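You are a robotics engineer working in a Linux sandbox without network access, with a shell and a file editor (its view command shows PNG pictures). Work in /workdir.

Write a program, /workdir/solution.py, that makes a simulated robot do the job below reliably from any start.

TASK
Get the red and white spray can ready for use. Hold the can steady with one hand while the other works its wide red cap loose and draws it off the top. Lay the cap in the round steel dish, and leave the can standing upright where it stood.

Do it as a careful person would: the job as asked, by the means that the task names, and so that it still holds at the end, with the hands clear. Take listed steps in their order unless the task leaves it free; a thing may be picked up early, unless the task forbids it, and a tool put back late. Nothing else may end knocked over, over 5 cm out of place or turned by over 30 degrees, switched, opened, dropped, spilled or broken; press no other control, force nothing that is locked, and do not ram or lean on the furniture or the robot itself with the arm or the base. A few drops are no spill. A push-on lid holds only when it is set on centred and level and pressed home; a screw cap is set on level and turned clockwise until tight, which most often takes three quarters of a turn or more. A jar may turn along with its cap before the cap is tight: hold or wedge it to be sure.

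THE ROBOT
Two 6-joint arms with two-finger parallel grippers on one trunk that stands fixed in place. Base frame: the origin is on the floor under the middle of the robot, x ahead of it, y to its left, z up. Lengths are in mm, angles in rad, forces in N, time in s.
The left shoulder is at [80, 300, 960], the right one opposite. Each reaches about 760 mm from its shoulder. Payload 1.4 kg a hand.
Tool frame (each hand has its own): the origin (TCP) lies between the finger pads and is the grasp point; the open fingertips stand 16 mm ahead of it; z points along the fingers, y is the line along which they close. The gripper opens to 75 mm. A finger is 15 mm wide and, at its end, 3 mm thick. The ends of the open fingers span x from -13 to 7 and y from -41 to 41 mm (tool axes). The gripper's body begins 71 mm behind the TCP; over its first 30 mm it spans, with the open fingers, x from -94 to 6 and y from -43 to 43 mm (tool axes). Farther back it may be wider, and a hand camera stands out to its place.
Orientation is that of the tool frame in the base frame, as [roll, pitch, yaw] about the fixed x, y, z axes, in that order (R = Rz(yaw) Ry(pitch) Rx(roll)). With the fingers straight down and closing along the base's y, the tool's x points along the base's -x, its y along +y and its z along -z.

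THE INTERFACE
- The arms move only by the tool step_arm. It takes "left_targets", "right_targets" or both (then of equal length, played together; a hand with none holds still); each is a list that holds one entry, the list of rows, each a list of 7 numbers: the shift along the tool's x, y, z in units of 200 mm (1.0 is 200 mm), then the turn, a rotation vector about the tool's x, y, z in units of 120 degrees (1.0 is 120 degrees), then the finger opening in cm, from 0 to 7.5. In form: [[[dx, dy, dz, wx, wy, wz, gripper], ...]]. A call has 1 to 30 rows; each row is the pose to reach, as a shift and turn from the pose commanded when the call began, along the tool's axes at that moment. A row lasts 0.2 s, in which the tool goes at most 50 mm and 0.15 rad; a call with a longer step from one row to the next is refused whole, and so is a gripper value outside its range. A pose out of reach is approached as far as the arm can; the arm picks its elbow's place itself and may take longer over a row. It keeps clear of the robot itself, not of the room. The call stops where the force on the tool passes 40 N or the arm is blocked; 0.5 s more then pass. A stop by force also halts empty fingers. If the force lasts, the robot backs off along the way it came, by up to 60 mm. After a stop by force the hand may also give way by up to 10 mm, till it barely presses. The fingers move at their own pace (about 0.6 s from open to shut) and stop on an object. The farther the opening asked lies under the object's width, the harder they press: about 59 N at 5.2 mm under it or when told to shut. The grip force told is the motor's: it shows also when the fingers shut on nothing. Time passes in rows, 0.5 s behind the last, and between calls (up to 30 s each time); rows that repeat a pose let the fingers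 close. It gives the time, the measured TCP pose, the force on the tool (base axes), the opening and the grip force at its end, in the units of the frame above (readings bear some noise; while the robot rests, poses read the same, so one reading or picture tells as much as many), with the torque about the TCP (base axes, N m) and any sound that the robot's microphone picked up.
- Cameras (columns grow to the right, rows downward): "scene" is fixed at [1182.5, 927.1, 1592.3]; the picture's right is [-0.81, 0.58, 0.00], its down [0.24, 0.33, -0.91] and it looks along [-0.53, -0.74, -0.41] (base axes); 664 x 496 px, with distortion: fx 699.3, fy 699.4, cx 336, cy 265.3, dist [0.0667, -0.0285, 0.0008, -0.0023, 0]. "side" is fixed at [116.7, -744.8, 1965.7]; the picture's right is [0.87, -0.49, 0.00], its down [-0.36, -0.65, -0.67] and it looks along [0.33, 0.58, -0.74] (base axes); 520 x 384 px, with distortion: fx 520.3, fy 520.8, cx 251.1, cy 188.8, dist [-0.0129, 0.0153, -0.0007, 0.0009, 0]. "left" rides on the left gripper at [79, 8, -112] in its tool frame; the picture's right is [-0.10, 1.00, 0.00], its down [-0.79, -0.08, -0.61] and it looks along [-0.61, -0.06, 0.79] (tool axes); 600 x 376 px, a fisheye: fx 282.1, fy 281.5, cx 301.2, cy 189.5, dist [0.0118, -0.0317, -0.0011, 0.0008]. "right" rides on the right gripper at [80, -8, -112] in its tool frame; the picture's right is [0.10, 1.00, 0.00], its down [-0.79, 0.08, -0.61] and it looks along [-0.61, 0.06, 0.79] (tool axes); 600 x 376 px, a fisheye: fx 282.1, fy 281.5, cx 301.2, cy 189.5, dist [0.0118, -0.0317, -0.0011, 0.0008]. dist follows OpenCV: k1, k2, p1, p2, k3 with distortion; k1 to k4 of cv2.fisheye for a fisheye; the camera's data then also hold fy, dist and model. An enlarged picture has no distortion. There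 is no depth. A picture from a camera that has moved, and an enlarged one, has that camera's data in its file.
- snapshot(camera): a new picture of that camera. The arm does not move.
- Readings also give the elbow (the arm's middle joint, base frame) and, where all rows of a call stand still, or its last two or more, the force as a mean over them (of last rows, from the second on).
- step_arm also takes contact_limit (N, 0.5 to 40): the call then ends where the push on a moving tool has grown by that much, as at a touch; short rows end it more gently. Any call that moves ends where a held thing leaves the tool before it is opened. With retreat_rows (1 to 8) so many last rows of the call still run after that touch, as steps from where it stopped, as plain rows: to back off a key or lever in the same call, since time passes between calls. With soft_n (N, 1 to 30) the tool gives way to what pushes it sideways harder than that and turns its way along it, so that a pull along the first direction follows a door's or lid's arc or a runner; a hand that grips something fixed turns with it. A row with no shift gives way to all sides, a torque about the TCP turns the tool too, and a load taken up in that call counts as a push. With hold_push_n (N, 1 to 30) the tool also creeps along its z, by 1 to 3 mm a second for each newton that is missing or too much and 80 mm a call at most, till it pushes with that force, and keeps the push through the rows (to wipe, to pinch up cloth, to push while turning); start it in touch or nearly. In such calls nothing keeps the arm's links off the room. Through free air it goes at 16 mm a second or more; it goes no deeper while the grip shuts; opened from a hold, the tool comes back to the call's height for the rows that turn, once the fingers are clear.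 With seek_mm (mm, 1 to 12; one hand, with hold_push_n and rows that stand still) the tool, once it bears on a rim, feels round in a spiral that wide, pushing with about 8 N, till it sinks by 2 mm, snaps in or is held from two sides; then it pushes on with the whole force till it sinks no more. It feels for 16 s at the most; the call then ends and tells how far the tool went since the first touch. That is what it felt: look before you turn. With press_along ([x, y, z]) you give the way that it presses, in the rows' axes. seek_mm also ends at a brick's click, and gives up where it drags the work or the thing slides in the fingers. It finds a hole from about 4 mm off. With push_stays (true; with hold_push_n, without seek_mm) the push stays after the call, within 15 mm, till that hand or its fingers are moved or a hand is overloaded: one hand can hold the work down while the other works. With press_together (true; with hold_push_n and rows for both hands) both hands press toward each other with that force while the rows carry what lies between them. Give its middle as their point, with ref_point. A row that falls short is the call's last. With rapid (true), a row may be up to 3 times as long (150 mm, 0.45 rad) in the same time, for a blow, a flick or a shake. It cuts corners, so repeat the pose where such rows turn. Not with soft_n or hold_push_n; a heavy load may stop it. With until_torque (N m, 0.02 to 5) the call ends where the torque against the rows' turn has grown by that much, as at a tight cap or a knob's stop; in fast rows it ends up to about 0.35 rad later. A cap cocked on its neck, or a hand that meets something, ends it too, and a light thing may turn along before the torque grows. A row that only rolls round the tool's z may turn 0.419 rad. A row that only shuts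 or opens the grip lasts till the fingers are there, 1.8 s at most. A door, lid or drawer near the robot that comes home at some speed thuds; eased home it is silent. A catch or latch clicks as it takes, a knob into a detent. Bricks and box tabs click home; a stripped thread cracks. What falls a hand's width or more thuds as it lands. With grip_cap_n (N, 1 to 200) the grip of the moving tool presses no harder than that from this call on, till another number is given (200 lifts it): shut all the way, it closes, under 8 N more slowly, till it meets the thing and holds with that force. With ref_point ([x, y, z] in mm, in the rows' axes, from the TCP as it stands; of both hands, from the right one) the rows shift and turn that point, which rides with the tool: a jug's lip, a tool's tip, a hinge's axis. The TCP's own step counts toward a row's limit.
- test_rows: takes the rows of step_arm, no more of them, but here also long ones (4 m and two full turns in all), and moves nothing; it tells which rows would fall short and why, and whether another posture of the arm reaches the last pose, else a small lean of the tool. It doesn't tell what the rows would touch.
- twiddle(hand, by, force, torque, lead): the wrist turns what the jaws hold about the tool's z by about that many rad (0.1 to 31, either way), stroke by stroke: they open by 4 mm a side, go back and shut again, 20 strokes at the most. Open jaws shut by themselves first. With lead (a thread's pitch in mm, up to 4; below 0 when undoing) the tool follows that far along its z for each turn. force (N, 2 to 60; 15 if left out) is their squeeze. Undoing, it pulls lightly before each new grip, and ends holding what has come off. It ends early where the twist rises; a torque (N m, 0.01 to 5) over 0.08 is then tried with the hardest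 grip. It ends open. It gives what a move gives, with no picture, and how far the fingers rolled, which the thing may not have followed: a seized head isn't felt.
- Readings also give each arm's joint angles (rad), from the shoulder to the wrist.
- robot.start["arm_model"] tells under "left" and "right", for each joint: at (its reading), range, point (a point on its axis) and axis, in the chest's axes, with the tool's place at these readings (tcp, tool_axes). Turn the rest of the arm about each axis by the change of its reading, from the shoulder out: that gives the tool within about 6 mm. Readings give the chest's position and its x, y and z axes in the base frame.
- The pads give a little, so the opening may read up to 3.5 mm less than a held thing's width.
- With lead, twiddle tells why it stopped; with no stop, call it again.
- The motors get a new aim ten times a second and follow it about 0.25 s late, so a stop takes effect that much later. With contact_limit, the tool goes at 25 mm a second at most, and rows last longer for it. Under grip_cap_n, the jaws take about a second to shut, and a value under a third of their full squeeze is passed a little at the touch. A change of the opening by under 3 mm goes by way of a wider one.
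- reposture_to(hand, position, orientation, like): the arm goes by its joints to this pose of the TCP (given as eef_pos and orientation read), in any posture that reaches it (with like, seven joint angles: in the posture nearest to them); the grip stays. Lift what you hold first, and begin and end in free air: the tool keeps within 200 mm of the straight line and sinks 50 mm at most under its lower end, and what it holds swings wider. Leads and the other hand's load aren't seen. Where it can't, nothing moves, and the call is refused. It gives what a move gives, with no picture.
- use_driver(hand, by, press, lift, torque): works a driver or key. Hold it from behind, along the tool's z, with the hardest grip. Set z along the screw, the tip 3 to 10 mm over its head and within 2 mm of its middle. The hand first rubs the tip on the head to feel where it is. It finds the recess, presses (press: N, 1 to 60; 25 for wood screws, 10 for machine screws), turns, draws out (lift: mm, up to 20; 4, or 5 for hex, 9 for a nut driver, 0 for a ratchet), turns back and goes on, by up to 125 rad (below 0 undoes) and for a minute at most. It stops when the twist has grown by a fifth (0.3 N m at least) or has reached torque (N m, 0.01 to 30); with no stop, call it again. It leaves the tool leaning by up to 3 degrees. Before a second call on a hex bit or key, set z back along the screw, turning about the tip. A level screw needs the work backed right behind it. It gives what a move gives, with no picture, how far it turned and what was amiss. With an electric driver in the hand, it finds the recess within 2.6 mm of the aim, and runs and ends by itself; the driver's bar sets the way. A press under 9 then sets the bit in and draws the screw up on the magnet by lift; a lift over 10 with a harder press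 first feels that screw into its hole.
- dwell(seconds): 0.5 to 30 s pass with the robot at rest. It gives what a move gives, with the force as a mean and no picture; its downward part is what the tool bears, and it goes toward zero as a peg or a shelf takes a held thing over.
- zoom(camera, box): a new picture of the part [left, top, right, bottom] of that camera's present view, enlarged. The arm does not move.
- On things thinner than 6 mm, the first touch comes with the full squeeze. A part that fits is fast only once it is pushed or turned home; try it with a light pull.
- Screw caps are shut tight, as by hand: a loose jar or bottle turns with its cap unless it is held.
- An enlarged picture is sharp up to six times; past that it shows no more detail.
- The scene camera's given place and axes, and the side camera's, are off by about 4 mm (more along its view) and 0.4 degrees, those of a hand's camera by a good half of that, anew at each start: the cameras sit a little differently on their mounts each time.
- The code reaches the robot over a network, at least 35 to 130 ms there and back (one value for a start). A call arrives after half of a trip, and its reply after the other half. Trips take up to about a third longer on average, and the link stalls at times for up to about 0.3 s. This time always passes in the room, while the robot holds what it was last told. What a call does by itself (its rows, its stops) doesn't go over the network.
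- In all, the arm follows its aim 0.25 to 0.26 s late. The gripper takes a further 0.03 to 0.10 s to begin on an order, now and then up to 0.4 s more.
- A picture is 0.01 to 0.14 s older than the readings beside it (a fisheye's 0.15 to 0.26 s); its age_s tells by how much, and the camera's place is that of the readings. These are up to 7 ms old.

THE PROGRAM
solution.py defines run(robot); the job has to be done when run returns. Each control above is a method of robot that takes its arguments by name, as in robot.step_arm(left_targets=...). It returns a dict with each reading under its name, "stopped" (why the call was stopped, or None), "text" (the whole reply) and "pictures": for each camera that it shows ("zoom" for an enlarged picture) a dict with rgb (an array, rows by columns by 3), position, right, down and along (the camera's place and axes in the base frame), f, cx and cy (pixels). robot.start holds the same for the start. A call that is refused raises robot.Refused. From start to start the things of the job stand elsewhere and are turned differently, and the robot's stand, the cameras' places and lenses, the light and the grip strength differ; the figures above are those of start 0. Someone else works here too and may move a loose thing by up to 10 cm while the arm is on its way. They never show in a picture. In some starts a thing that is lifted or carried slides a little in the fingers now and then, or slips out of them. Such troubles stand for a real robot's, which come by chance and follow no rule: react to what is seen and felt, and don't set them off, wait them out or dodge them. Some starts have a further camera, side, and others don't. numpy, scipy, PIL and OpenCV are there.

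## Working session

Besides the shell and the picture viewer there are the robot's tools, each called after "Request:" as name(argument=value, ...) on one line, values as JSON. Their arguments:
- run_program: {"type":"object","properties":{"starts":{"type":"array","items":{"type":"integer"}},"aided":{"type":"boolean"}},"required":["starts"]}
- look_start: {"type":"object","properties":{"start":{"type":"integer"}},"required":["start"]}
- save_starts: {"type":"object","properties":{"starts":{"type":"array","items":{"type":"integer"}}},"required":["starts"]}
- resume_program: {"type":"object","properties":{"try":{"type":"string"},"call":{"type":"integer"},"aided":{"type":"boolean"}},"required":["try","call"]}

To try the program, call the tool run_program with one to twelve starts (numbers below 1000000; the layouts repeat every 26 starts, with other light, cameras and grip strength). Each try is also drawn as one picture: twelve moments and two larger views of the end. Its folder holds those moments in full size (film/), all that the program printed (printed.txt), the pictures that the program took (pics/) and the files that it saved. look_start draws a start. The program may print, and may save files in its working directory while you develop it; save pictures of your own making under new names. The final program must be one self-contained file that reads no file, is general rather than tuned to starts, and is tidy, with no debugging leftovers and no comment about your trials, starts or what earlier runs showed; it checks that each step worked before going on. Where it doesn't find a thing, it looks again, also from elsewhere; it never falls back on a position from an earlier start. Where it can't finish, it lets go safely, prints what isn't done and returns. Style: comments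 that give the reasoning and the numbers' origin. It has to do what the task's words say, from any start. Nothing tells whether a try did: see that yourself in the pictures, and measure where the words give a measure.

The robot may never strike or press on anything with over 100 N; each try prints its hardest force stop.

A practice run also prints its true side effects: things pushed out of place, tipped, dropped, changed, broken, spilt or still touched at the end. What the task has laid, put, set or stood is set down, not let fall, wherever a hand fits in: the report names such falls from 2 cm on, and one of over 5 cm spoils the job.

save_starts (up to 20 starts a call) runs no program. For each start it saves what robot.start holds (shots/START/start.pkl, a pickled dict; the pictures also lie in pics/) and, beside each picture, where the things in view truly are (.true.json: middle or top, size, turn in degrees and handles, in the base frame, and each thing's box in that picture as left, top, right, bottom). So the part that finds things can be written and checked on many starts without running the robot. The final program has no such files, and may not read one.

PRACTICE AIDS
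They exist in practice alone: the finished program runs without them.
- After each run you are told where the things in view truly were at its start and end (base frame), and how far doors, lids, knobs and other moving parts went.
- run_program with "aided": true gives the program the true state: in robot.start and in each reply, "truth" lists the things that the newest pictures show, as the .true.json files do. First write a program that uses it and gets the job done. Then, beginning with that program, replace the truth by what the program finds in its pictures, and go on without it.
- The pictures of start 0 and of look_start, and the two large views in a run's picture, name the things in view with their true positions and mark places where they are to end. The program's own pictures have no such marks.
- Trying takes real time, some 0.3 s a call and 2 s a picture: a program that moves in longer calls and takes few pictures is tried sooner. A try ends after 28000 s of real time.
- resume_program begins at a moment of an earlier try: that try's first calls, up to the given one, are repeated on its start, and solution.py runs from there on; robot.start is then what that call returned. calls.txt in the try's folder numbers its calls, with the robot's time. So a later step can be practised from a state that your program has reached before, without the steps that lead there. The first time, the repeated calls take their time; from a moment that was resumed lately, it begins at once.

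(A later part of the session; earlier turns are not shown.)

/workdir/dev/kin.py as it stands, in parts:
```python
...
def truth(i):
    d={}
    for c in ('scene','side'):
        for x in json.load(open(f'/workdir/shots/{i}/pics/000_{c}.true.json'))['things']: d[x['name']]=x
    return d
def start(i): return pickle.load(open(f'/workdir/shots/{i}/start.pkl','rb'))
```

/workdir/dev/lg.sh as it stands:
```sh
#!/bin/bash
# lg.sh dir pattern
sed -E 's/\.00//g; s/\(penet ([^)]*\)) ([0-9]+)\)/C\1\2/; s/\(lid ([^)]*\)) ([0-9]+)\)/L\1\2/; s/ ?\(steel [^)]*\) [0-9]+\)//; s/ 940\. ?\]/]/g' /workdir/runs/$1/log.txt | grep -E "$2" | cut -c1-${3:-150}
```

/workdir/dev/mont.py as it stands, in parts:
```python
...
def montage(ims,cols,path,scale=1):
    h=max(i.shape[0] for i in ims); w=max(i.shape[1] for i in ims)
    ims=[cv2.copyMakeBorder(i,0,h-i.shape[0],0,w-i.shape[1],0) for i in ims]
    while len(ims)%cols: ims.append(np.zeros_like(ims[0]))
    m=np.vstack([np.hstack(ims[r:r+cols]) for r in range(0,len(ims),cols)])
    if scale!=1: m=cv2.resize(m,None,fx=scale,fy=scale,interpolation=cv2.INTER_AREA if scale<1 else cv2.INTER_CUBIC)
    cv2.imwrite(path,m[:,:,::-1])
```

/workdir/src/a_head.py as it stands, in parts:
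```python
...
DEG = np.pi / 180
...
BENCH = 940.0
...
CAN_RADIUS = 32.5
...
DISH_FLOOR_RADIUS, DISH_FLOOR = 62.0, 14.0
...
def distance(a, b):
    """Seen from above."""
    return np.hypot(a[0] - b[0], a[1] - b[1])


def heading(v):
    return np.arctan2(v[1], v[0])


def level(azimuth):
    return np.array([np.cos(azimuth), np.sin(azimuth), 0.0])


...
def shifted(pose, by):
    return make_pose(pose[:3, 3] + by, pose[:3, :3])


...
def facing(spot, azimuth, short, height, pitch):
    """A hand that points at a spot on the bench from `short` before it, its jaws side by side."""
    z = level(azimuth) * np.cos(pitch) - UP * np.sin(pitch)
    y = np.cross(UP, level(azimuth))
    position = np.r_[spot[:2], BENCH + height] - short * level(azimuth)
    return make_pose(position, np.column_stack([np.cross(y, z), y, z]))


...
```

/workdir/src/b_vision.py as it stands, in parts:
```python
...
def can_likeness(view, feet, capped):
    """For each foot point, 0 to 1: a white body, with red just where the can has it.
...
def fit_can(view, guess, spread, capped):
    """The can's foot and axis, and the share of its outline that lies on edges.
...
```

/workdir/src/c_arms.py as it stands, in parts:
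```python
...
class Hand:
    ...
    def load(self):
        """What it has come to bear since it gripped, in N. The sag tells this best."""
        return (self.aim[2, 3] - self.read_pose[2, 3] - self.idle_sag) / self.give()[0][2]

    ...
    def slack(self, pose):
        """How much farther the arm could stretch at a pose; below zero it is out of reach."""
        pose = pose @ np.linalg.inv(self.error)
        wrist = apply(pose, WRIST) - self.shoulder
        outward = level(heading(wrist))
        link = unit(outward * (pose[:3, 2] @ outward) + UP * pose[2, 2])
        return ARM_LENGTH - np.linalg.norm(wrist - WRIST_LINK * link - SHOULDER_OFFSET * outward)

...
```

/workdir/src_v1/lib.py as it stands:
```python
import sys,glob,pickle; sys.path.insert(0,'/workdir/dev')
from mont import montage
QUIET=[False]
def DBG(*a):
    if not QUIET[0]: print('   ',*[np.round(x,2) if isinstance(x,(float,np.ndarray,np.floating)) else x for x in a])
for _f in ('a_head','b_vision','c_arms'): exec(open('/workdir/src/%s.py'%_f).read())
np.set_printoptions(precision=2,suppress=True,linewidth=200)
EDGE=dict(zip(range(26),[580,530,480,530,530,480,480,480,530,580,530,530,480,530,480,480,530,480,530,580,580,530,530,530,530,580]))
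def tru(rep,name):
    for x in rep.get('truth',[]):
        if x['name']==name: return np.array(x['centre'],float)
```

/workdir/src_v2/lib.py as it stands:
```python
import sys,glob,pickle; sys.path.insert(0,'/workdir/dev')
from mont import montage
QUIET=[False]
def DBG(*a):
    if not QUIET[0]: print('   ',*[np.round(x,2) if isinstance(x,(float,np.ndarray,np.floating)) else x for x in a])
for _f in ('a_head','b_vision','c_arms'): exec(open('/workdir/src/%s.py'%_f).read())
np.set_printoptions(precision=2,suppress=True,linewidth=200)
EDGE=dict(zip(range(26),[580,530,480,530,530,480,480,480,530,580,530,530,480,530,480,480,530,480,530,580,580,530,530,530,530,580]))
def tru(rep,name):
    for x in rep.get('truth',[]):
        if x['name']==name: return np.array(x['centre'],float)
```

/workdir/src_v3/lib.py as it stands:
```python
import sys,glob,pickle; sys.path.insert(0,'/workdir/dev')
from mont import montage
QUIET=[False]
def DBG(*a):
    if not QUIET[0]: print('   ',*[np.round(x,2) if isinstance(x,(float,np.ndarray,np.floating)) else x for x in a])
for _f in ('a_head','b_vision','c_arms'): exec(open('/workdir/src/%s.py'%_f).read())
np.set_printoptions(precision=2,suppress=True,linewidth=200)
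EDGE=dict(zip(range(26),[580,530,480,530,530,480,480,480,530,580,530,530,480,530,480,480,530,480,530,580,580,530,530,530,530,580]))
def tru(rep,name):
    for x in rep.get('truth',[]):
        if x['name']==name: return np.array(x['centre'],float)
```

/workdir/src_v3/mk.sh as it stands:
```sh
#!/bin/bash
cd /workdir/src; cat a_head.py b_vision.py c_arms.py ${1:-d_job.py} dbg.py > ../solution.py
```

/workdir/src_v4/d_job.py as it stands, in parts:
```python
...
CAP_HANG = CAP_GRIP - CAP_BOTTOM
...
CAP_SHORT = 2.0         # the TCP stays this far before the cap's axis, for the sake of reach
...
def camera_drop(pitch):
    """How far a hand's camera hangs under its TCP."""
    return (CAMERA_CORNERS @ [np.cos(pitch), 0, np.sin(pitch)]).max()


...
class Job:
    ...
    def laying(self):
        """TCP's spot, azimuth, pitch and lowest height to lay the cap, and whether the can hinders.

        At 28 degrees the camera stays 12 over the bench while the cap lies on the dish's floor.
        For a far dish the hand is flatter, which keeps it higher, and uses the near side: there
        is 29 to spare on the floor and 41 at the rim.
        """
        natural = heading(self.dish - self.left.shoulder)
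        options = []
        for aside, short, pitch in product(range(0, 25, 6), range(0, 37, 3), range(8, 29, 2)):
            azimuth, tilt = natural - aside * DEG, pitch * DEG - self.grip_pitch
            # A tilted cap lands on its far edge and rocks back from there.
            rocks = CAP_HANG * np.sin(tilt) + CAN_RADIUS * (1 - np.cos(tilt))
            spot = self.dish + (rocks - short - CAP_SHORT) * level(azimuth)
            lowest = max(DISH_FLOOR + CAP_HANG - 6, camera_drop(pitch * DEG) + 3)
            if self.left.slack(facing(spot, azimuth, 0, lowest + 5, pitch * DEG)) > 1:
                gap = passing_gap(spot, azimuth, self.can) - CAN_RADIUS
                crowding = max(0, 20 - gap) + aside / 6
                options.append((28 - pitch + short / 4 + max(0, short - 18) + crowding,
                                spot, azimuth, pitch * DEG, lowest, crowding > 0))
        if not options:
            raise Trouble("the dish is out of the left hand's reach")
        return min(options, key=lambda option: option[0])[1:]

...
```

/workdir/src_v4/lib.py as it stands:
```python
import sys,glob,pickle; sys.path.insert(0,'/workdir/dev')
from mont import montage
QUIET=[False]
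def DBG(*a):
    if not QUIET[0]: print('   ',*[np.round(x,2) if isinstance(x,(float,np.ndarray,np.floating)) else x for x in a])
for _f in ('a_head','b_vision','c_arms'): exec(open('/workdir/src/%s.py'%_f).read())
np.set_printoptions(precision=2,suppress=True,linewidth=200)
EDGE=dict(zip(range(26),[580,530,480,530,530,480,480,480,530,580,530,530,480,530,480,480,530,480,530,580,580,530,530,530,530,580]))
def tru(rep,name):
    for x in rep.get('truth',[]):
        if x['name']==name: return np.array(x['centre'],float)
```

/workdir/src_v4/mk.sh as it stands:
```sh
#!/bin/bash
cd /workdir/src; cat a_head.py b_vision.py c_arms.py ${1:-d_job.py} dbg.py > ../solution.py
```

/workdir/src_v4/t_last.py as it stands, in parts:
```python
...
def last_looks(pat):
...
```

```bash
cd /workdir/src && cat t_plan.py t_plan3.py; grep -h '^laying' ../runs/03[1-4]*/log.txt ../runs/02[3-9]*/log.txt | awk '{print $NF}' | sort -n | uniq -c
```

```text
exec(open('lib.py').read()); exec(open('d_job.py').read()); import kin,time
QUIET[0]=True
class Rb: pass
for i in range(26):
    r=Rb(); r.start=kin.start(i); T=kin.truth(i); j=Job(r)
    d=T.get('steel parts dish') or T['parts dish']; j.dish=np.r_[np.array(d.get('centre',d.get('top')),float)[:2],BENCH]; j.can=np.r_[T['lid']['centre'][:2],BENCH]; j.edge=EDGE[i]
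    t0=time.time()
    try:
        a0=heading(j.can-j.right.shoulder); spot,az=j.choose_spot(a0,True); gap=j.way_clearance(a0,spot,az); c=j.can; j.can=spot
        j.grip_pitch=j.cap_pitch(spot,az-HANDS_APART,15); sp,a,p,lo,g=j.laying()
        if g: j.can=c; sp,a,p,lo,g2=j.laying(); g=1+g2; j.can=spot
        print(i,c[:2],'->',spot[:2],'e+%.0f az %.0f p %.0f gap %.0f'%(spot[0]-j.edge,az/DEG,j.cap_pitch(spot,az-HANDS_APART,15)/DEG,gap),'STAY' if spot is c else '','lay %.0f az %.0f p %.0f'%((sp-j.dish)@level(a),a/DEG,p/DEG),j.dish[:2],"g %.0f"%g)
    except Trouble as e: print(i,e)
exec(open('lib.py').read()); exec(open('d_job.py').read()); import kin,time
QUIET[0]=True
class Rb: pass
i=20; r=Rb(); r.start=kin.start(i); T=kin.truth(i)
for dx in (0,8,16):
    j=Job(r); o=np.array([dx,0,0.])
    d=T.get('steel parts dish') or T['parts dish']; j.dish=np.r_[np.array(d.get('centre',d.get('top')),float)[:2],BENCH]+o; j.can=np.r_[T['lid']['centre'][:2],BENCH]+o; j.edge=EDGE[i]+dx
    a0=heading(j.can-j.right.shoulder); print('dx',dx)
    for y in range(-106,80,16):
        s=np.array([j.edge+46,y,BENCH]); az=40*DEG
        print(y,'gap %.0f way %.0f'%(dish_clearance(s,az,j.dish),j.way_clearance(a0,s,az)),'lslack',[round(j.left.slack(facing(s,az-HANDS_APART,0,CAP_GRIP+CAP_DRAW,p*DEG))) for p in (15,10,5,0)],'rslack %.0f'%j.right.slack(hold_pose(s,az,122)))
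      5 8.00
      5 10.00
      1 12.00
     28 28.00
     22 37.00
```

```bash
cd /workdir/src && cat > t_lay.py <<'EOF'
exec(open('lib.py').read()); exec(open('d_job.py').read()); import kin,time
QUIET[0]=True
class Rb: pass
i=20; r=Rb(); r.start=kin.start(i); T=kin.truth(i); j=Job(r)
j.dish=np.array([744.,-34,BENCH]); az=heading(j.dish-j.left.shoulder)
for gp in (10,15):
  for short in range(12,40,3):
    for pitch in range(28,6,-1):
        tilt=(pitch-gp)*DEG; rocks=CAP_HANG*np.sin(tilt)+CAN_RADIUS*(1-np.cos(tilt))
        spot=j.dish+(rocks-short-CAP_SHORT)*level(az); lowest=max(DISH_FLOOR+CAP_HANG-6,camera_drop(pitch*DEG)+3)
        if j.left.slack(facing(spot,az,0,lowest+5,pitch*DEG))>1:
            print(gp,short,pitch,'rocks %.1f tcp-short %.1f lowest %.0f fall %.0f'%(rocks,short+CAP_SHORT-rocks,lowest,lowest+4-6.5-37)); break
EOF
python t_lay.py; python t_plan.py; cd ..; for s in 306 332 358 384; do dev/lg.sh 034_start$s '.' 170 | grep -B5 '^laying' | grep -v '^rough' | tail -5; done
```

```text
10 12 7 rocks -1.5 tcp-short 15.5 lowest 87 fall 47
10 15 8 rocks -1.0 tcp-short 18.0 lowest 84 fall 45
10 18 10 rocks 0.0 tcp-short 20.0 lowest 80 fall 40
10 21 11 rocks 0.5 tcp-short 22.5 lowest 77 fall 38
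10 24 12 rocks 1.0 tcp-short 25.0 lowest 75 fall 35
10 27 13 rocks 1.6 tcp-short 27.4 lowest 72 fall 33
10 30 14 rocks 2.1 tcp-short 29.9 lowest 70 fall 31
10 33 15 rocks 2.7 tcp-short 32.3 lowest 68 fall 28
10 36 16 rocks 3.2 tcp-short 34.8 lowest 65 fall 26
10 39 17 rocks 3.8 tcp-short 37.2 lowest 63 fall 23
15 12 8 rocks -3.3 tcp-short 17.3 lowest 84 fall 45
15 15 9 rocks -2.9 tcp-short 19.9 lowest 82 fall 43
15 18 11 rocks -1.9 tcp-short 21.9 lowest 77 fall 38
15 21 12 rocks -1.5 tcp-short 24.5 lowest 75 fall 35
15 24 13 rocks -1.0 tcp-short 27.0 lowest 72 fall 33
15 27 14 rocks -0.5 tcp-short 29.5 lowest 70 fall 31
15 30 15 rocks 0.0 tcp-short 32.0 lowest 68 fall 28
15 33 16 rocks 0.5 tcp-short 34.5 lowest 65 fall 26
15 36 17 rocks 1.0 tcp-short 37.0 lowest 63 fall 23
15 39 18 rocks 1.6 tcp-short 39.4 lowest 60 fall 21
0 [ 635. -134.] -> [634.  10.] e+54 az 40 p 10 gap 97  lay 9 az -8 p 28 [675. 209.] g 0
1 [684. -67.] -> [592. -51.] e+62 az 30 p 10 gap 135  lay 9 az -11 p 28 [645. 185.] g 0
2 [520. -81.] -> [520. -81.] e+40 az 30 p 15 gap 106 STAY lay 5 az -19 p 28 [618. 107.] g 0
3 [ 676. -162.] -> [584. -74.] e+54 az 40 p 10 gap 35  lay 9 az -23 p 28 [613.  65.] g 0
4 [ 591. -250.] -> [592. -50.] e+62 az 30 p 10 gap 102  lay 9 az -14 p 28 [625. 156.] g 0
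5 [ 565. -143.] -> [ 542. -127.] e+62 az 30 p 10 gap 179  lay 9 az -15 p 28 [627. 146.] g 0
6 [ 524. -246.] -> [ 542. -126.] e+62 az 30 p 10 gap 56  lay 9 az -28 p 28 [570.  34.] g 0
7 [522. -40.] -> [522. -40.] e+42 az 30 p 15 gap 135 STAY lay 5 az -11 p 28 [567. 197.] g 0
8 [ 607. -279.] -> [592. -55.] e+62 az 30 p 10 gap 39  lay 9 az -21 p 28 [662.  73.] g 0
9 [ 620. -186.] -> [626.  -2.] e+46 az 40 p 10 gap 43  lay 9 az -15 p 28 [687. 134.] g 0
10 [663. -79.] -> [592. -55.] e+62 az 30 p 10 gap 73  lay 9 az -17 p 28 [635. 119.] g 0
11 [ 658. -119.] -> [592. -55.] e+62 az 30 p 10 gap 106  lay 9 az -14 p 28 [617. 156.] g 0
12 [ 550. -197.] -> [ 534. -165.] e+54 az 30 p 10 gap 45  lay 9 az -32 p 28 [562. -16.] g 0
13 [588. -67.] -> [588. -67.] e+58 az 30 p 10 gap 130 STAY lay 9 az -13 p 28 [613. 168.] g 0
14 [ 597. -222.] -> [ 526. -174.] e+46 az 30 p 5 gap 30  lay 12 az -34 p 28 [595. -56.] g 0
15 [568. -92.] -> [568. -92.] e+88 az 10 p 5 gap 186 STAY lay 12 az -11 p 28 [612. 197.] g 0
16 [624. -28.] -> [592. -28.] e+62 az 30 p 15 gap 44  lay 5 az -17 p 28 [631. 122.] g 0
17 [536. -84.] -> [536. -84.] e+56 az 30 p 15 gap 82 STAY lay 5 az -21 p 28 [620.  85.] g 0
18 [601. -96.] -> [601. -96.] e+71 az 30 p 5 gap 138 STAY lay 12 az -15 p 28 [631. 147.] g 0
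19 [621. -98.] -> [621. -98.] e+41 az 30 p 0 gap 133 STAY lay 15 az -15 p 28 [688. 132.] g 0
20 [ 649. -210.] -> [626.  62.] e+46 az 40 p 15 gap 3  lay -22 az -26 p 10 [744. -34.] g 1
21 [603. -39.] -> [603. -39.] e+73 az 30 p 10 gap 65 STAY lay 9 az -17 p 28 [695. 106.] g 0
22 [ 613. -160.] -> [592. -56.] e+62 az 30 p 10 gap 165  lay 9 az -9 p 28 [618. 214.] g 0
23 [720. -77.] -> [592. -53.] e+62 az 30 p 10 gap 43  lay 9 az -20 p 28 [611.  95.] g 0
24 [ 637. -246.] -> [592. -54.] e+62 az 30 p 10 gap 103  lay 9 az -15 p 28 [633. 151.] g 0
25 [627. -90.] -> [627. -90.] e+47 az 40 p 0 gap 118 STAY lay 15 az -15 p 28 [688. 126.] g 0
home [4.76 6.8 -0. ] [4. 4.17 0. ] -0
move t159 l [627.9 24.8 1086.8] [-25.6 25.2 -0.2] w63.7 F[-9 4 -4] lead[2 -2 -4] -> [627.8 23. 1080. ] [-26. 26. 0.]
snap 29 left (C(654 -196 1021)0 L(630 24 1082)10)
dish ([743.11 -30.5 944. ] 0.65)
laying [722.14 -20.35] -25.82 8
home [6. 7.89 0. ] [6. 7.89 0. ] 0
move t246 l [633.5 21.4 1083.7] [-25.7 25.3 0. ] w64.6 F[-5 3 -2] lead[1 -1 -5] -> [632. 20.6 1080. ] [-26. 26. 0.]
snap 49 left (C(657 -198 1021)0 L(631 19 1078)11)
dish ([742.35 -30.5 948. ] 0.64)
laying [722.18 -20.73] -25.84 10
home [3.74 -0.16 0. ] [0. -0.1 0. ] -0
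move t159 l [637.5 26.4 1084.6] [-24.7 25.1 -0.2] w64.7 F[-6 3 -4] lead[1 -2 -4] -> [636.9 24.5 1080. ] [-25.5 26. -0. ]
snap 29 left (C(653 -210 1021)0 L(634 26 1078)11)
dish ([745.24 -30.5 944. ] 0.68)
laying [725.9 -21.17] -25.74 12
home [1.65 0.74 -0. ] [2. -3.17 0. ] 0
move t262 l [637.4 30.9 1080.7] [-25. 25.6 -0.2] w64.0 F[-7 3 -4] lead[2 -3 -4] -> [636.8 26.7 1080. ] [-25.4 26. -0. ]
snap 45 left (C(651 -209 1021)0 L(637 30 1084)15)
dish ([742.77 -28. 944. ] 0.70)
laying [727.45 -20.64] -25.66 10
```

```bash
cd /workdir/src && python - <<'EOF'
s=open('d_job.py').read()
s=s.replace("product(range(0, 25, 6), range(0, 37, 3), range(8, 29, 2))","product(range(0, 25, 6), range(0, 37, 3), range(8, 29))")
s=s.replace("28 - pitch + short / 4 + max(0, short - 18) + crowding,","28 - pitch + short / 6 + max(0, short - 30) + crowding,")
open('d_job.py','w').write(s)
EOF
python t_plan.py | awk '{print $1, $(NF-9), $(NF-8), $(NF-7),$(NF-6),$(NF-5),$(NF-4)}' | tr '\n' ';'; ./mk.sh
```

```text
0 lay 9 az -8 p 28;1 lay 9 az -11 p 28;2 lay 5 az -19 p 28;3 lay 9 az -23 p 28;4 lay 9 az -14 p 28;5 lay 9 az -15 p 28;6 lay 9 az -28 p 28;7 lay 5 az -11 p 28;8 lay 9 az -21 p 28;9 lay 9 az -15 p 28;10 lay 9 az -17 p 28;11 lay 9 az -14 p 28;12 lay 9 az -32 p 28;13 lay 9 az -13 p 28;14 lay 12 az -34 p 28;15 lay 12 az -11 p 28;16 lay 5 az -17 p 28;17 lay 5 az -21 p 28;18 lay 12 az -15 p 28;19 lay 15 az -15 p 28;20 lay -32 az -26 p 15;21 lay 9 az -17 p 28;22 lay 9 az -9 p 28;23 lay 9 az -20 p 28;24 lay 9 az -15 p 28;25 lay 15 az -15 p 28;
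```

Request:
run_program(starts=[384,410,436,462,128,97,17], aided=true)

```text
start 384: the program ran to its end; ended at 171 s after 141 calls; force stops 0; side effects: none; picture: runs/035_start384/film.png
truly, at the start (base frame, mm): penetrating oil can middle [649.0, -210.0, 1021.0], turned -148.0 degrees; parts dish top [744.0, -34.0, 954.0], turned -85.0 degrees; lid middle [649.0, -210.0, 1093.0], turned -148.0 degrees; steel parts dish middle [744.0, -34.0, 961.0], turned -85.0 degrees
truly, at the end (base frame, mm): penetrating oil can middle [652.0, -206.0, 1021.0], turned -145.0 degrees; parts dish top [744.0, -34.0, 954.0], turned -85.0 degrees; lid middle [720.0, -18.0, 977.0], turned -103.0 degrees; steel parts dish middle [744.0, -34.0, 961.0], turned -85.0 degrees
truly, parts that move: hex cover bolt turns from 0 (shut) to 180 (open) degrees: 0 at the start, 0 to 0 on the way, 0 at the end; shaft handwheel turns from 0 (shut) to 360 (open) degrees: -0 at the start, -0 to -0 on the way, -0 at the end; gearbox cover slides from -1 (shut) to 1 (open) mm: 0 at the start, 0 to 0 on the way, 0 at the end; slotted cover screw turns from 0 (shut) to 360 (open) degrees: 0 at the start, 0 to 0 on the way, 0 at the end; socket cap screw turns from 0 (shut) to 360 (open) degrees: 0 at the start, 0 to 0 on the way, 0 at the end

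start 410: the program ran to its end; ended at 177 s after 141 calls; force stops 0; side effects: none; picture: runs/035_start410/film.png
truly, at the start (base frame, mm): penetrating oil can middle [649.0, -210.0, 1021.0], turned -148.0 degrees; parts dish top [744.0, -34.0, 954.0], turned -85.0 degrees; lid middle [649.0, -210.0, 1093.0], turned -148.0 degrees; steel parts dish middle [744.0, -34.0, 961.0], turned -85.0 degrees
truly, at the end (base frame, mm): penetrating oil can middle [654.0, -211.0, 1021.0], turned -148.0 degrees; parts dish top [744.0, -34.0, 954.0], turned -85.0 degrees; lid middle [713.0, -18.0, 990.0], turned -114.0 degrees; steel parts dish middle [744.0, -34.0, 961.0], turned -85.0 degrees
truly, parts that move: hex cover bolt turns from 0 (shut) to 180 (open) degrees: 0 at the start, 0 to 0 on the way, 0 at the end; shaft handwheel turns from 0 (shut) to 360 (open) degrees: -0 at the start, -0 to -0 on the way, -0 at the end; gearbox cover slides from -1 (shut) to 1 (open) mm: 0 at the start, 0 to 0 on the way, 0 at the end; slotted cover screw turns from 0 (shut) to 360 (open) degrees: 0 at the start, 0 to 0 on the way, 0 at the end; socket cap screw turns from 0 (shut) to 360 (open) degrees: 0 at the start, 0 to 0 on the way, 0 at the end

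start 436: the program ran to its end; ended at 240 s after 211 calls; force stops 0; side effects: none; picture: runs/035_start436/film.png
truly, at the start (base frame, mm): penetrating oil can middle [649.0, -210.0, 1021.0], turned -148.0 degrees; parts dish top [744.0, -34.0, 954.0], turned -85.0 degrees; lid middle [649.0, -210.0, 1093.0], turned -148.0 degrees; steel parts dish middle [744.0, -34.0, 961.0], turned -85.0 degrees
truly, at the end (base frame, mm): penetrating oil can middle [643.0, -212.0, 1021.0], turned -147.0 degrees; parts dish top [744.0, -34.0, 954.0], turned -85.0 degrees; lid middle [722.0, -17.0, 977.0], turned -118.0 degrees; steel parts dish middle [744.0, -34.0, 961.0], turned -85.0 degrees
truly, parts that move: hex cover bolt turns from 0 (shut) to 180 (open) degrees: 0 at the start, 0 to 0 on the way, 0 at the end; shaft handwheel turns from 0 (shut) to 360 (open) degrees: -0 at the start, -0 to -0 on the way, -0 at the end; gearbox cover slides from -1 (shut) to 1 (open) mm: 0 at the start, 0 to 0 on the way, 0 at the end; slotted cover screw turns from 0 (shut) to 360 (open) degrees: 0 at the start, 0 to 0 on the way, 0 at the end; socket cap screw turns from 0 (shut) to 360 (open) degrees: 0 at the start, 0 to 0 on the way, 0 at the end
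The can slipped in the fingers.
The can slipped in the fingers.

start 462: the program ran to its end; ended at 205 s after 173 calls; force stops 0; side effects: none; picture: runs/035_start462/film.png
truly, at the start (base frame, mm): penetrating oil can middle [649.0, -210.0, 1021.0], turned -148.0 degrees; parts dish top [744.0, -34.0, 954.0], turned -85.0 degrees; lid middle [649.0, -210.0, 1093.0], turned -148.0 degrees; steel parts dish middle [744.0, -34.0, 961.0], turned -85.0 degrees
truly, at the end (base frame, mm): penetrating oil can middle [649.0, -207.0, 1021.0], turned -143.0 degrees; parts dish top [744.0, -34.0, 954.0], turned -85.0 degrees; lid middle [716.0, -17.0, 989.0], turned -114.0 degrees; steel parts dish middle [744.0, -34.0, 961.0], turned -85.0 degrees
truly, parts that move: hex cover bolt turns from 0 (shut) to 180 (open) degrees: 0 at the start, 0 to 0 on the way, 0 at the end; shaft handwheel turns from 0 (shut) to 360 (open) degrees: -0 at the start, -0 to -0 on the way, -0 at the end; gearbox cover slides from -1 (shut) to 1 (open) mm: 0 at the start, 0 to 0 on the way, 0 at the end; slotted cover screw turns from 0 (shut) to 360 (open) degrees: 0 at the start, 0 to 0 on the way, 0 at the end; socket cap screw turns from 0 (shut) to 360 (open) degrees: 0 at the start, 0 to 0 on the way, 0 at the end
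Trouble: the right hand does not see the can where it was.
The can slipped in the fingers.

start 128: the program ran to its end; ended at 252 s after 227 calls; force stops 0; side effects: none; picture: runs/035_start128/film.png
truly, at the start (base frame, mm): penetrating oil can middle [637.0, -246.0, 1021.0], turned -29.0 degrees; parts dish top [633.0, 151.0, 954.0], turned 41.0 degrees; steel parts dish middle [633.0, 151.0, 961.0], turned 41.0 degrees; lid middle [637.0, -246.0, 1093.0], turned -29.0 degrees; orange flat screwdriver middle [830.0, -252.0, 953.0], turned -86.0 degrees
truly, at the end (base frame, mm): penetrating oil can middle [638.0, -244.0, 1021.0], turned -31.0 degrees; parts dish top [633.0, 151.0, 954.0], turned 41.0 degrees; lid middle [632.0, 143.0, 977.0], turned 25.0 degrees; steel parts dish middle [633.0, 151.0, 961.0], turned 41.0 degrees; orange flat screwdriver middle [830.0, -252.0, 953.0], turned -86.0 degrees
truly, parts that move: hex cover bolt turns from 0 (shut) to 180 (open) degrees: 0 at the start, 0 to 0 on the way, 0 at the end; shaft handwheel turns from 0 (shut) to 360 (open) degrees: -0 at the start, -0 to -0 on the way, -0 at the end; gearbox cover slides from -1 (shut) to 1 (open) mm: 0 at the start, 0 to 0 on the way, 0 at the end; socket cap screw turns from 0 (shut) to 360 (open) degrees: 0 at the start, 0 to 0 on the way, 0 at the end; slotted cover screw turns from 0 (shut) to 360 (open) degrees: 0 at the start, 0 to 0 on the way, 0 at the end; filler pipe turns from 0 (shut) to 180 (open) degrees: 0 at the start, 0 to 0 on the way, 0 at the end
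The can slipped in the fingers.
The can slipped in the fingers.
The can slipped in the fingers.
The can slipped in the fingers.
Trouble: the can did not come to stand on its own place.

start 97: the program ran to its end; ended at 78 s after 65 calls; force stops 0; side effects: none; picture: runs/035_start97/film.png
truly, at the start (base frame, mm): penetrating oil can middle [621.0, -98.0, 1021.0], turned 70.0 degrees; parts dish top [688.0, 132.0, 954.0], turned -34.0 degrees; steel parts dish middle [688.0, 132.0, 961.0], turned -34.0 degrees; lid middle [621.0, -98.0, 1093.0], turned 70.0 degrees
truly, at the end (base frame, mm): penetrating oil can middle [620.0, -97.0, 1021.0], turned 71.0 degrees; parts dish top [688.0, 132.0, 954.0], turned -34.0 degrees; lid middle [694.0, 132.0, 977.0], turned 109.0 degrees; steel parts dish middle [688.0, 132.0, 961.0], turned -34.0 degrees
truly, parts that move: shaft handwheel turns from 0 (shut) to 360 (open) degrees: -0 at the start, -0 to -0 on the way, -0 at the end; hex cover bolt turns from 0 (shut) to 180 (open) degrees: 0 at the start, 0 to 0 on the way, 0 at the end

start 17: the program ran to its end; ended at 81 s after 67 calls; force stops 0; side effects: none; picture: runs/035_start17/film.png
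truly, at the start (base frame, mm): penetrating oil can middle [536.0, -84.0, 1021.0], turned 23.0 degrees; parts dish top [620.0, 85.0, 954.0], turned -28.0 degrees; lid middle [536.0, -84.0, 1093.0], turned 23.0 degrees; steel parts dish middle [620.0, 85.0, 961.0], turned -28.0 degrees
truly, at the end (base frame, mm): penetrating oil can middle [535.0, -88.0, 1021.0], turned 23.0 degrees; parts dish top [620.0, 85.0, 954.0], turned -28.0 degrees; lid middle [624.0, 82.0, 977.0], turned 57.0 degrees; steel parts dish middle [620.0, 85.0, 961.0], turned -28.0 degrees
truly, parts that move: shaft handwheel turns from 0 (shut) to 360 (open) degrees: -0 at the start, -0 to -0 on the way, -0 at the end
```

View /workdir/runs/035_start410/film.png

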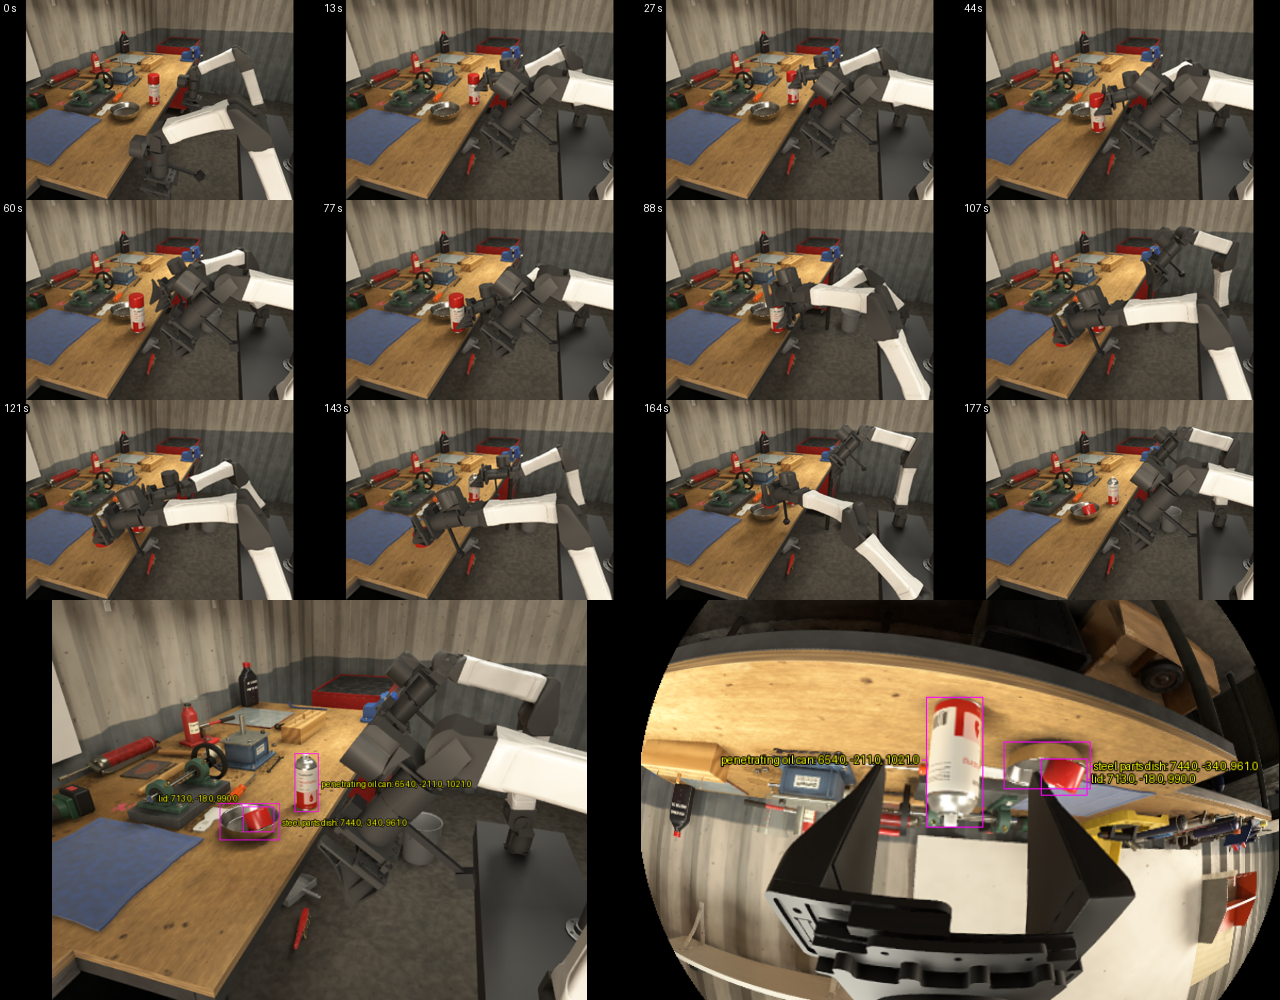

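```bash
cd /workdir; python dev/sum.py 035; for s in 384 410 436 462; do echo == $s; dev/lg.sh 035_start$s '.' 170 | grep -A14 '^laying' | grep -v '^dish \|^rough\|^finger\|scene'; done; dev/lg.sh 035_start462 '.' 170 | grep -B14 -A3 TROUBLE
```

```text
start17 | tilt1 q0.00 pull 4.80 | carries 0 | home 5 | Ldish 0.63 | in 1.00
start97 | tilt1 q0.00 pull 3.60 | carries 0 | home 1 | Ldish 0.58 | in 0.98
start128 | tilt1 q0.00 pull 2.40 | carries 6 | home 205,136,79,38,39,2 | Ldish 0.57 | in 1.00 | TROUBLE the can did not come to stand on its own place
start384 | tilt0 q0.00 pull 7.20 | carries 2 | home 261,5,5 | Ldish 0.67 | in 0.90
start410 | tilt0 q0.00 pull 2.40 | carries 2 | home 272,6,6 | Ldish 0.69 | in 0.96
start436 | tilt0 q0.00 pull 2.40 | carries 4 | home 277,267,169,6,6 | Ldish 0.69 | in 0.86
start462 | tilt0 q0.00 pull 2.40 | carries 3 | home 266,266,260,3,3 | Ldish 0.64 | in 0.92 | TROUBLE the right hand does not see the can where it was
== 384
laying [720.53 -10.29] -25.16 14
move t156 l [720.7 -10.7 1040. ] [-25.3 10.5 -0.2] w64.0 F[-8 3 -2] lead[0 -1 -4] -> [720.5 -10.3 1040. ] [-25.2 10. 0. ]
snap 30 side (C(652 -206 1021)0 L(718 -18 1036)1)
dishmoved 7.38
move t159 l [719.9 -11. 1017.9] [-25.3 13.1 -0.1] w64.0 F[-8 4 -1] lead[0 0 -8] -> [720.5 -10.3 1014. ] [-25.2 14. 0. ]
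down t160 l [720. -12.2 1003.2] [-25.4 14.6 -0. ] w64.0 F[11 -5 2] lead[0 1 -4] -1.45
jaws t163 l [720.3 -11.7 1003.1] [-25.4 14.6 -0. ] w74.9 F[2 -1 1] lead[0 1 -3]
move t164 l [714.2 -7.2 1032.6] [-25.2 12. 0.1] w74.9 F[5 -2 0] lead[-2 1 14] -> [713.3 -6.9 1050. ] [-25.2 10. 0. ]
move t166 l [631.7 32.8 1084.2] [-25.1 24.9 0.4] w74.9 F[3 -2 0] lead[-3 1 10] -> [629.9 32.3 1080. ] [-25.2 26. 0. ]
snap 32 left (C(652 -206 1021)0 L(720 -18 977)0)
== 410
laying [709.83 -12.09] -25.65 17
move t163 l [709.2 -12.7 1039.6] [-25.7 11.4 -0.1] w64.4 F[-13 7 -3] lead[1 -2 -3] -> [709.8 -12.1 1040. ] [-25.6 11. -0. ]
snap 30 side (C(654 -211 1021)0 L(706 -14 1041)3)
dishmoved 0
move t166 l [710.9 -13.4 1004.5] [-25.8 17. 0.1] w64.4 F[7 -3 1] lead[0 -1 4] -> [709.8 -12.1 1012. ] [-25.6 17. 0. ]
jaws t168 l [711.5 -13.7 1001.5] [-25.9 17.2 0.1] w75.0 F[2 -1 0] lead[-1 0 7]
move t170 l [703.6 -9.4 1042.2] [-25.8 12.4 0.1] w75.0 F[8 -4 1] lead[-2 0 15] -> [702.6 -8.6 1050. ] [-25.6 11. -0. ]
move t172 l [623.9 30.1 1089.6] [-25.6 24.3 0.1] w75.0 F[6 -3 4] lead[-5 1 5] -> [620.6 30.8 1080. ] [-25.6 26. 0. ]
snap 32 left (C(654 -211 1021)0 L(713 -18 990)29)
cap 0.96 [717.75 -25.5 986. ]
== 436
laying [714.86 -18.77] -25.96 14
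move t224 l [713.6 -19.5 1038.1] [-26.2 10.2 0.1] w64.8 F[10 -4 1] lead[-1 -1 14] -> [714.9 -18.8 1040. ] [-26. 10. -0.]
snap 42 side (C(643 -212 1021)0 L(714 -17 1031)4)
dishmoved 9.12
move t227 l [713.2 -19. 1039.4] [-26.1 11.6 0. ] w64.8 F[0 0 0] lead[1 -1 -11] -> [714.9 -18.8 1014. ] [-26. 14. -0.]
down t228 l [713.5 -19. 1022.7] [-26.2 13.3 0.1] w64.8 F[3 -1 1] lead[1 -1 -5] -1.23
down t229 l [713.6 -18.5 1012.3] [-26. 14.5 0.1] w64.8 F[-7 3 -1] lead[0 -1 -5] -1.23
jaws t231 l [713.5 -18.5 1012.6] [-26. 14.5 0.1] w75.1 F[-3 2 -1] lead[0 -1 -5]
move t233 l [709.4 -16.2 1032.9] [-26.2 11.3 0. ] w75.1 F[14 -7 2] lead[-2 0 12] -> [707.7 -15.3 1050. ] [-26. 10. -0.]
move t235 l [628.9 24. 1078.7] [-25.6 26.2 0.2] w75.1 F[1 0 -2] lead[-3 0 13] -> [627.2 23.9 1080. ] [-26. 26. -0.]
snap 44 left (C(643 -212 1021)0 L(722 -17 977)0)
== 462
laying [713.23 -16.55] -25.84 15
move t191 l [713.8 -15.8 1041.3] [-25.4 11.5 0.1] w64.4 F[-8 4 -1] lead[0 -3 -5] -> [713.2 -16.6 1040. ] [-25.8 11. 0. ]
snap 42 side (C(649 -207 1021)0 L(710 -11 1039)3)
dishmoved 12.97
move t194 l [714.3 -18.4 1011.8] [-26.2 14.7 0.1] w64.4 F[-8 4 -1] lead[0 -1 -5] -> [713.2 -16.6 1012. ] [-25.8 15. -0. ]
down t195 l [715.2 -19.3 1007.1] [-26.3 14.7 0.1] w64.4 F[-3 1 0] lead[-2 0 -10] -1.71
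jaws t196 l [714.5 -18.6 1006.3] [-26.3 15. 0.1] w75.1 F[-7 4 -1] lead[-1 -1 -10]
move t198 l [706. -14.5 1029.7] [-26.2 13. -0. ] w75.1 F[8 -4 2] lead[-1 0 10] -> [706. -13.1 1050. ] [-25.8 11. 0. ]
move t200 l [627.7 25.3 1079.7] [-25.7 25.8 0. ] w75.1 F[6 -2 2] lead[-4 1 11] -> [625. 26.2 1080. ] [-25.8 26. 0. ]
snap 44 left (C(649 -207 1021)0 L(716 -17 989)27)
can 0.97 0.87 [633.08 50.64 943.16] [0.01 -0.01 1. ] [651.03 62.65 934. ]
sight t100 r [502.8 -30.8 1069.9] [29.3 35.2 -0.6] w75.1 F[0 -1 2] lead[2 1 -7] [634.02 49.89] [-3.09 -3.6 3.78] [1.61 1.44 1.09]
move t102 r [553.6 -2.8 1037.9] [29.9 28.1 -0.1] w75.1 F[-6 -4 -2] lead[3 4 0] -> [555.1 -0.4 1045. ] [30. 27. 0.]
snap 24 right (C(627 55 1021)0 L(650 275 1052)5)
fingers [-1. 2.25 0. ] 0.87
can 0.98 0.74 [632.77 46.91 941.72] [0.01 -0. 1. ] [651.03 56.65 934. ]
can 0.95 0.69 [632.75 47. 941.71] [0.01 -0. 1. ] [675.03 74.65 922. ]
can 0.81 0.37 [683.15 83.4 914.62] [0.1 0.03 0.99] [711.03 110.65 910. ]
can 0.79 0.74 [632.67 46.97 941.73] [0.01 -0. 1. ] [621.03 44.65 946. ]
sight t102 r [553.6 -2.8 1035.8] [29.8 27.8 -0.4] w75.1 F[-6 -4 -2] lead[3 4 0] [633.36 46.82] [0.87 -7.53 1.79] [1.71 1.16 0.88]
move t106 r [607.4 30.1 1038.2] [29.9 9.9 -0.1] w75.1 F[0 0 0] lead[0 0 -4] -> [607. 29.6 1040. ] [30. 10. 0.]
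snap 25 right (C(627 55 1021)0 L(650 276 1051)5)
fingers [-1.5 2.5 0. ] 0.92
can 0.46 0.49 [636.61 47.3 944.15] [-0.01 0. 1. ] [633.03 44.65]
TROUBLE the right hand does not see the can where it was
move t108 l [653.2 278.3 1098.3] [-0.5 19.9 0. ] w64.4 F[-6 1 -3] lead[2 2 -3] -> [653.5 278.3 1098. ] [-0.5 20.4 0. ]
jaws t109 r [607.2 30.3 1038.1] [29.9 9.9 -0.1] w75.1 F[0 0 0] lead[0 0 -4]
move t111 r [560.9 2.4 1028.3] [30.1 11.5 -0.1] w75.1 F[4 1 0] lead[-1 0 6] -> [559.5 2.9 1038.1] [29.9 9.9 -0.1]
```

```bash
cd /workdir/src && sed -i 's/short \/ 6 + max(0, short - 30) + crowding/short \/ 6 + max(0, short - 24) + crowding/' d_job.py && cat t_last2.py; python - <<'EOF'
exec(open('lib.py').read())
ims=[pickle.load(open('/workdir/runs/035_start462/s%02d_right.pkl'%k,'rb'))['pictures']['right']['rgb'] for k in (24,25)]
montage(ims,2,'/tmp/a.png')
EOF
cd ..; grep -h -A2 'snap.*right' runs/03[1-5]*/log.txt | grep '^can' | awk '$2<0.62{print $3}' | sort -n | head -30 | tr '\n' ' '
```

```text
from t_last import *
from multiprocessing import Pool
SP=([30,30,30,.08,.08],[8,8,4,.02,.02],[6,6,3,.015,.015],[4,4,2,.01,.01])
def one(pat):
    out=[]
    for n,k,v,can,r in last_looks(pat):
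        rng=np.random.default_rng(k); base=v.pose
        ref=fit_can(v,can,np.array([6,6,4,.03,.03]),False); 
        for t in range(4):
            M=shifted(turning(rng.normal(size=3)*.7*DEG,can+100*UP),rng.normal(size=3)*3*(t>0)); v.pose=M@base
            row=[]
            for sp in SP:
                f,a,q=fit_can(v,can,np.array(sp),False); e=f+100*a-apply(M,ref[0]+100*ref[1])
                row+=[np.hypot(*e[:2]),abs(e[2]),q]
            out.append(row+[*(ref[0]+100*ref[1]-can-100*UP),np.degrees(np.hypot(*ref[1][:2]))])
    return out
if __name__=='__main__':
    R=np.array(sum(Pool(2).map(one,sorted(glob.glob('/workdir/runs/02[34]_*')+glob.glob('/workdir/runs/03[12]_*'))),[]))
    print(len(R),'ref',np.percentile(abs(R[:,-4:]),[50,90,100],axis=0).round(1).T)
    for k in range(0,3*len(SP),3): print('xy',np.percentile(R[:,k],[50,90,98,100]).round(1),'z',np.percentile(R[:,k+1],[50,90,98,100]).round(1),'q',np.percentile(R[:,k+2],[50,10,2,0]).round(2),'fail',(R[:,k+2]<0.55).sum())
0.36 0.45 0.47 0.49 0.63 0.64 0.66 0.66 0.67 0.67 0.68 0.68 0.68 0.69 0.70 0.71 0.71 0.71 0.72 0.72 0.72 0.72 0.72 0.72 0.73 0.73 0.73 0.73 0.74 0.74 
```

View /tmp/a.png

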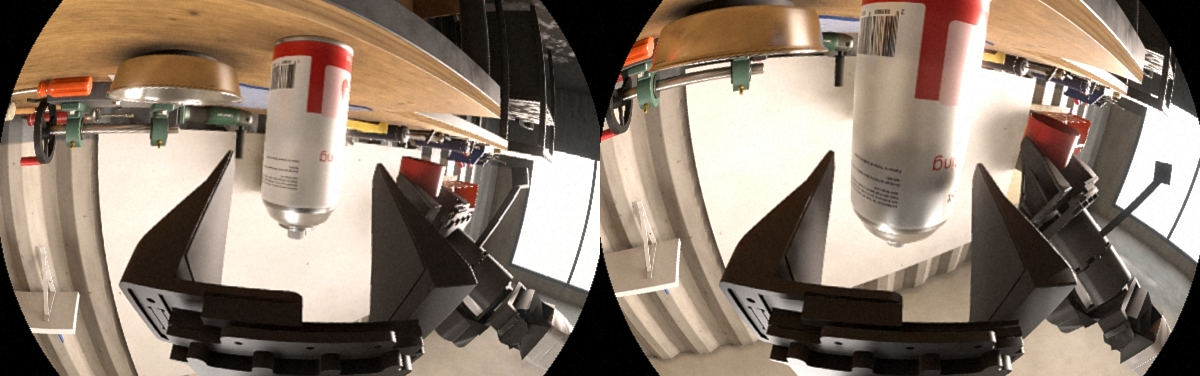

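```bash
cd /workdir/src && cat t_last.py; cat > t_last3.py <<'EOF'
from t_last import *
from multiprocessing import Pool
def one(pat):
    out=[]
    for n,k,v,can,r in last_looks(pat):
        rng=np.random.default_rng(k); base=v.pose
        for d in (0,25,40,70):
            a=rng.uniform(0,7); v.pose=shifted(base,d*level(a))
            lk=can_likeness(v,can[None],False)[0]
            f,ax,q=fit_can(v,can,np.array([6,6,3,.015,.015]),False)
            out.append((d,lk,q,distance(f,can+d*level(a))))
    return out
if __name__=='__main__':
    R=np.array(sum(Pool(2).map(one,sorted(glob.glob('/workdir/runs/03[1-5]_*'))),[]))
    for d in (0,25,40,70):
        A=R[R[:,0]==d]; ok=(A[:,1]>=0.22)
        print(d,len(A),'likeness',np.percentile(A[:,1],[0,10,50,100]).round(2),'q',np.sort(A[ok,2]).round(2)[:6] if d==0 else '', 'false accept',[(t,int((ok&(A[:,2]>t)&(A[:,3]>10)).sum())) for t in (.4,.45,.55)])
EOF
python t_last3.py
```

```text
from lib import *
import re
from PIL import Image
QUIET[0]=True
_u,_,_v=np.linalg.svd(np.array([[.1,1,0],[-.79,.08,-.61],[-.61,.06,.79]])); MOUNT=make_pose([80,-8,-112],(_u@_v).T)
def last_looks(pat):
    for d in sorted(glob.glob(pat)):
        L=open(d+'/log.txt').read().split('\n'); bare=False; err=None; can=None
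        for i,l in enumerate(L):
            if l.startswith('pull'): bare=True
            if l.startswith('move') and ' r ' in l: mv=[np.array(x.split(),float) for x in re.findall(r'\[([^\]]*)\]',l)]
            if bare and l.startswith('snap') and ' right' in l and abs(mv[5][1]-10)<0.1:
                k=int(l.split()[1]); r=pickle.load(open(d+'/s%02d_right.pkl'%k,'rb'))
                az,p,ro=np.radians(mv[1]); P=facing(np.zeros(3),az,0,0,p); P[:3,:3]=P[:3,:3]@Rotation.from_rotvec([0,0,ro]).as_matrix(); P[:3,3]=mv[0]
                v=View(r['pictures']['right']); v.pose=P@MOUNT
                can=np.r_[mv[4][:2],BENCH]+30*level(np.radians(mv[5][0]))
                yield d.split('/')[-1],k,v,can,r
if __name__=='__main__':
    ims=[]
    for n,k,v,can,r in last_looks('/workdir/runs/032_start127'):
        im=r['pictures']['right']['rgb'].copy()
        for foot,axis,col in ((can,UP,(0,255,0)),(*fit_can(v,can,np.array([30,30,30,.08,.08]),False)[:2],(255,0,255))):
            px,seen=v.project(can_outline(v,foot,axis,False)[0])
            for p in px[seen]: cv2.circle(im,(int(p[0]),int(p[1])),1,col,-1)
        ims.append(im)
    Image.fromarray(np.hstack(ims)).save('/workdir/pics/g.png')
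0 48 likeness [0.37 0.4  0.49 0.57] q [0.5  0.59 0.61 0.64 0.65 0.66] false accept [(0.4, 0), (0.45, 0), (0.55, 0)]
25 48 likeness [0.18 0.27 0.39 0.55] q  false accept [(0.4, 23), (0.45, 18), (0.55, 15)]
40 48 likeness [0.   0.2  0.34 0.71] q  false accept [(0.4, 18), (0.45, 14), (0.55, 4)]
70 48 likeness [0.   0.   0.2  0.51] q  false accept [(0.4, 8), (0.45, 5), (0.55, 3)]
```

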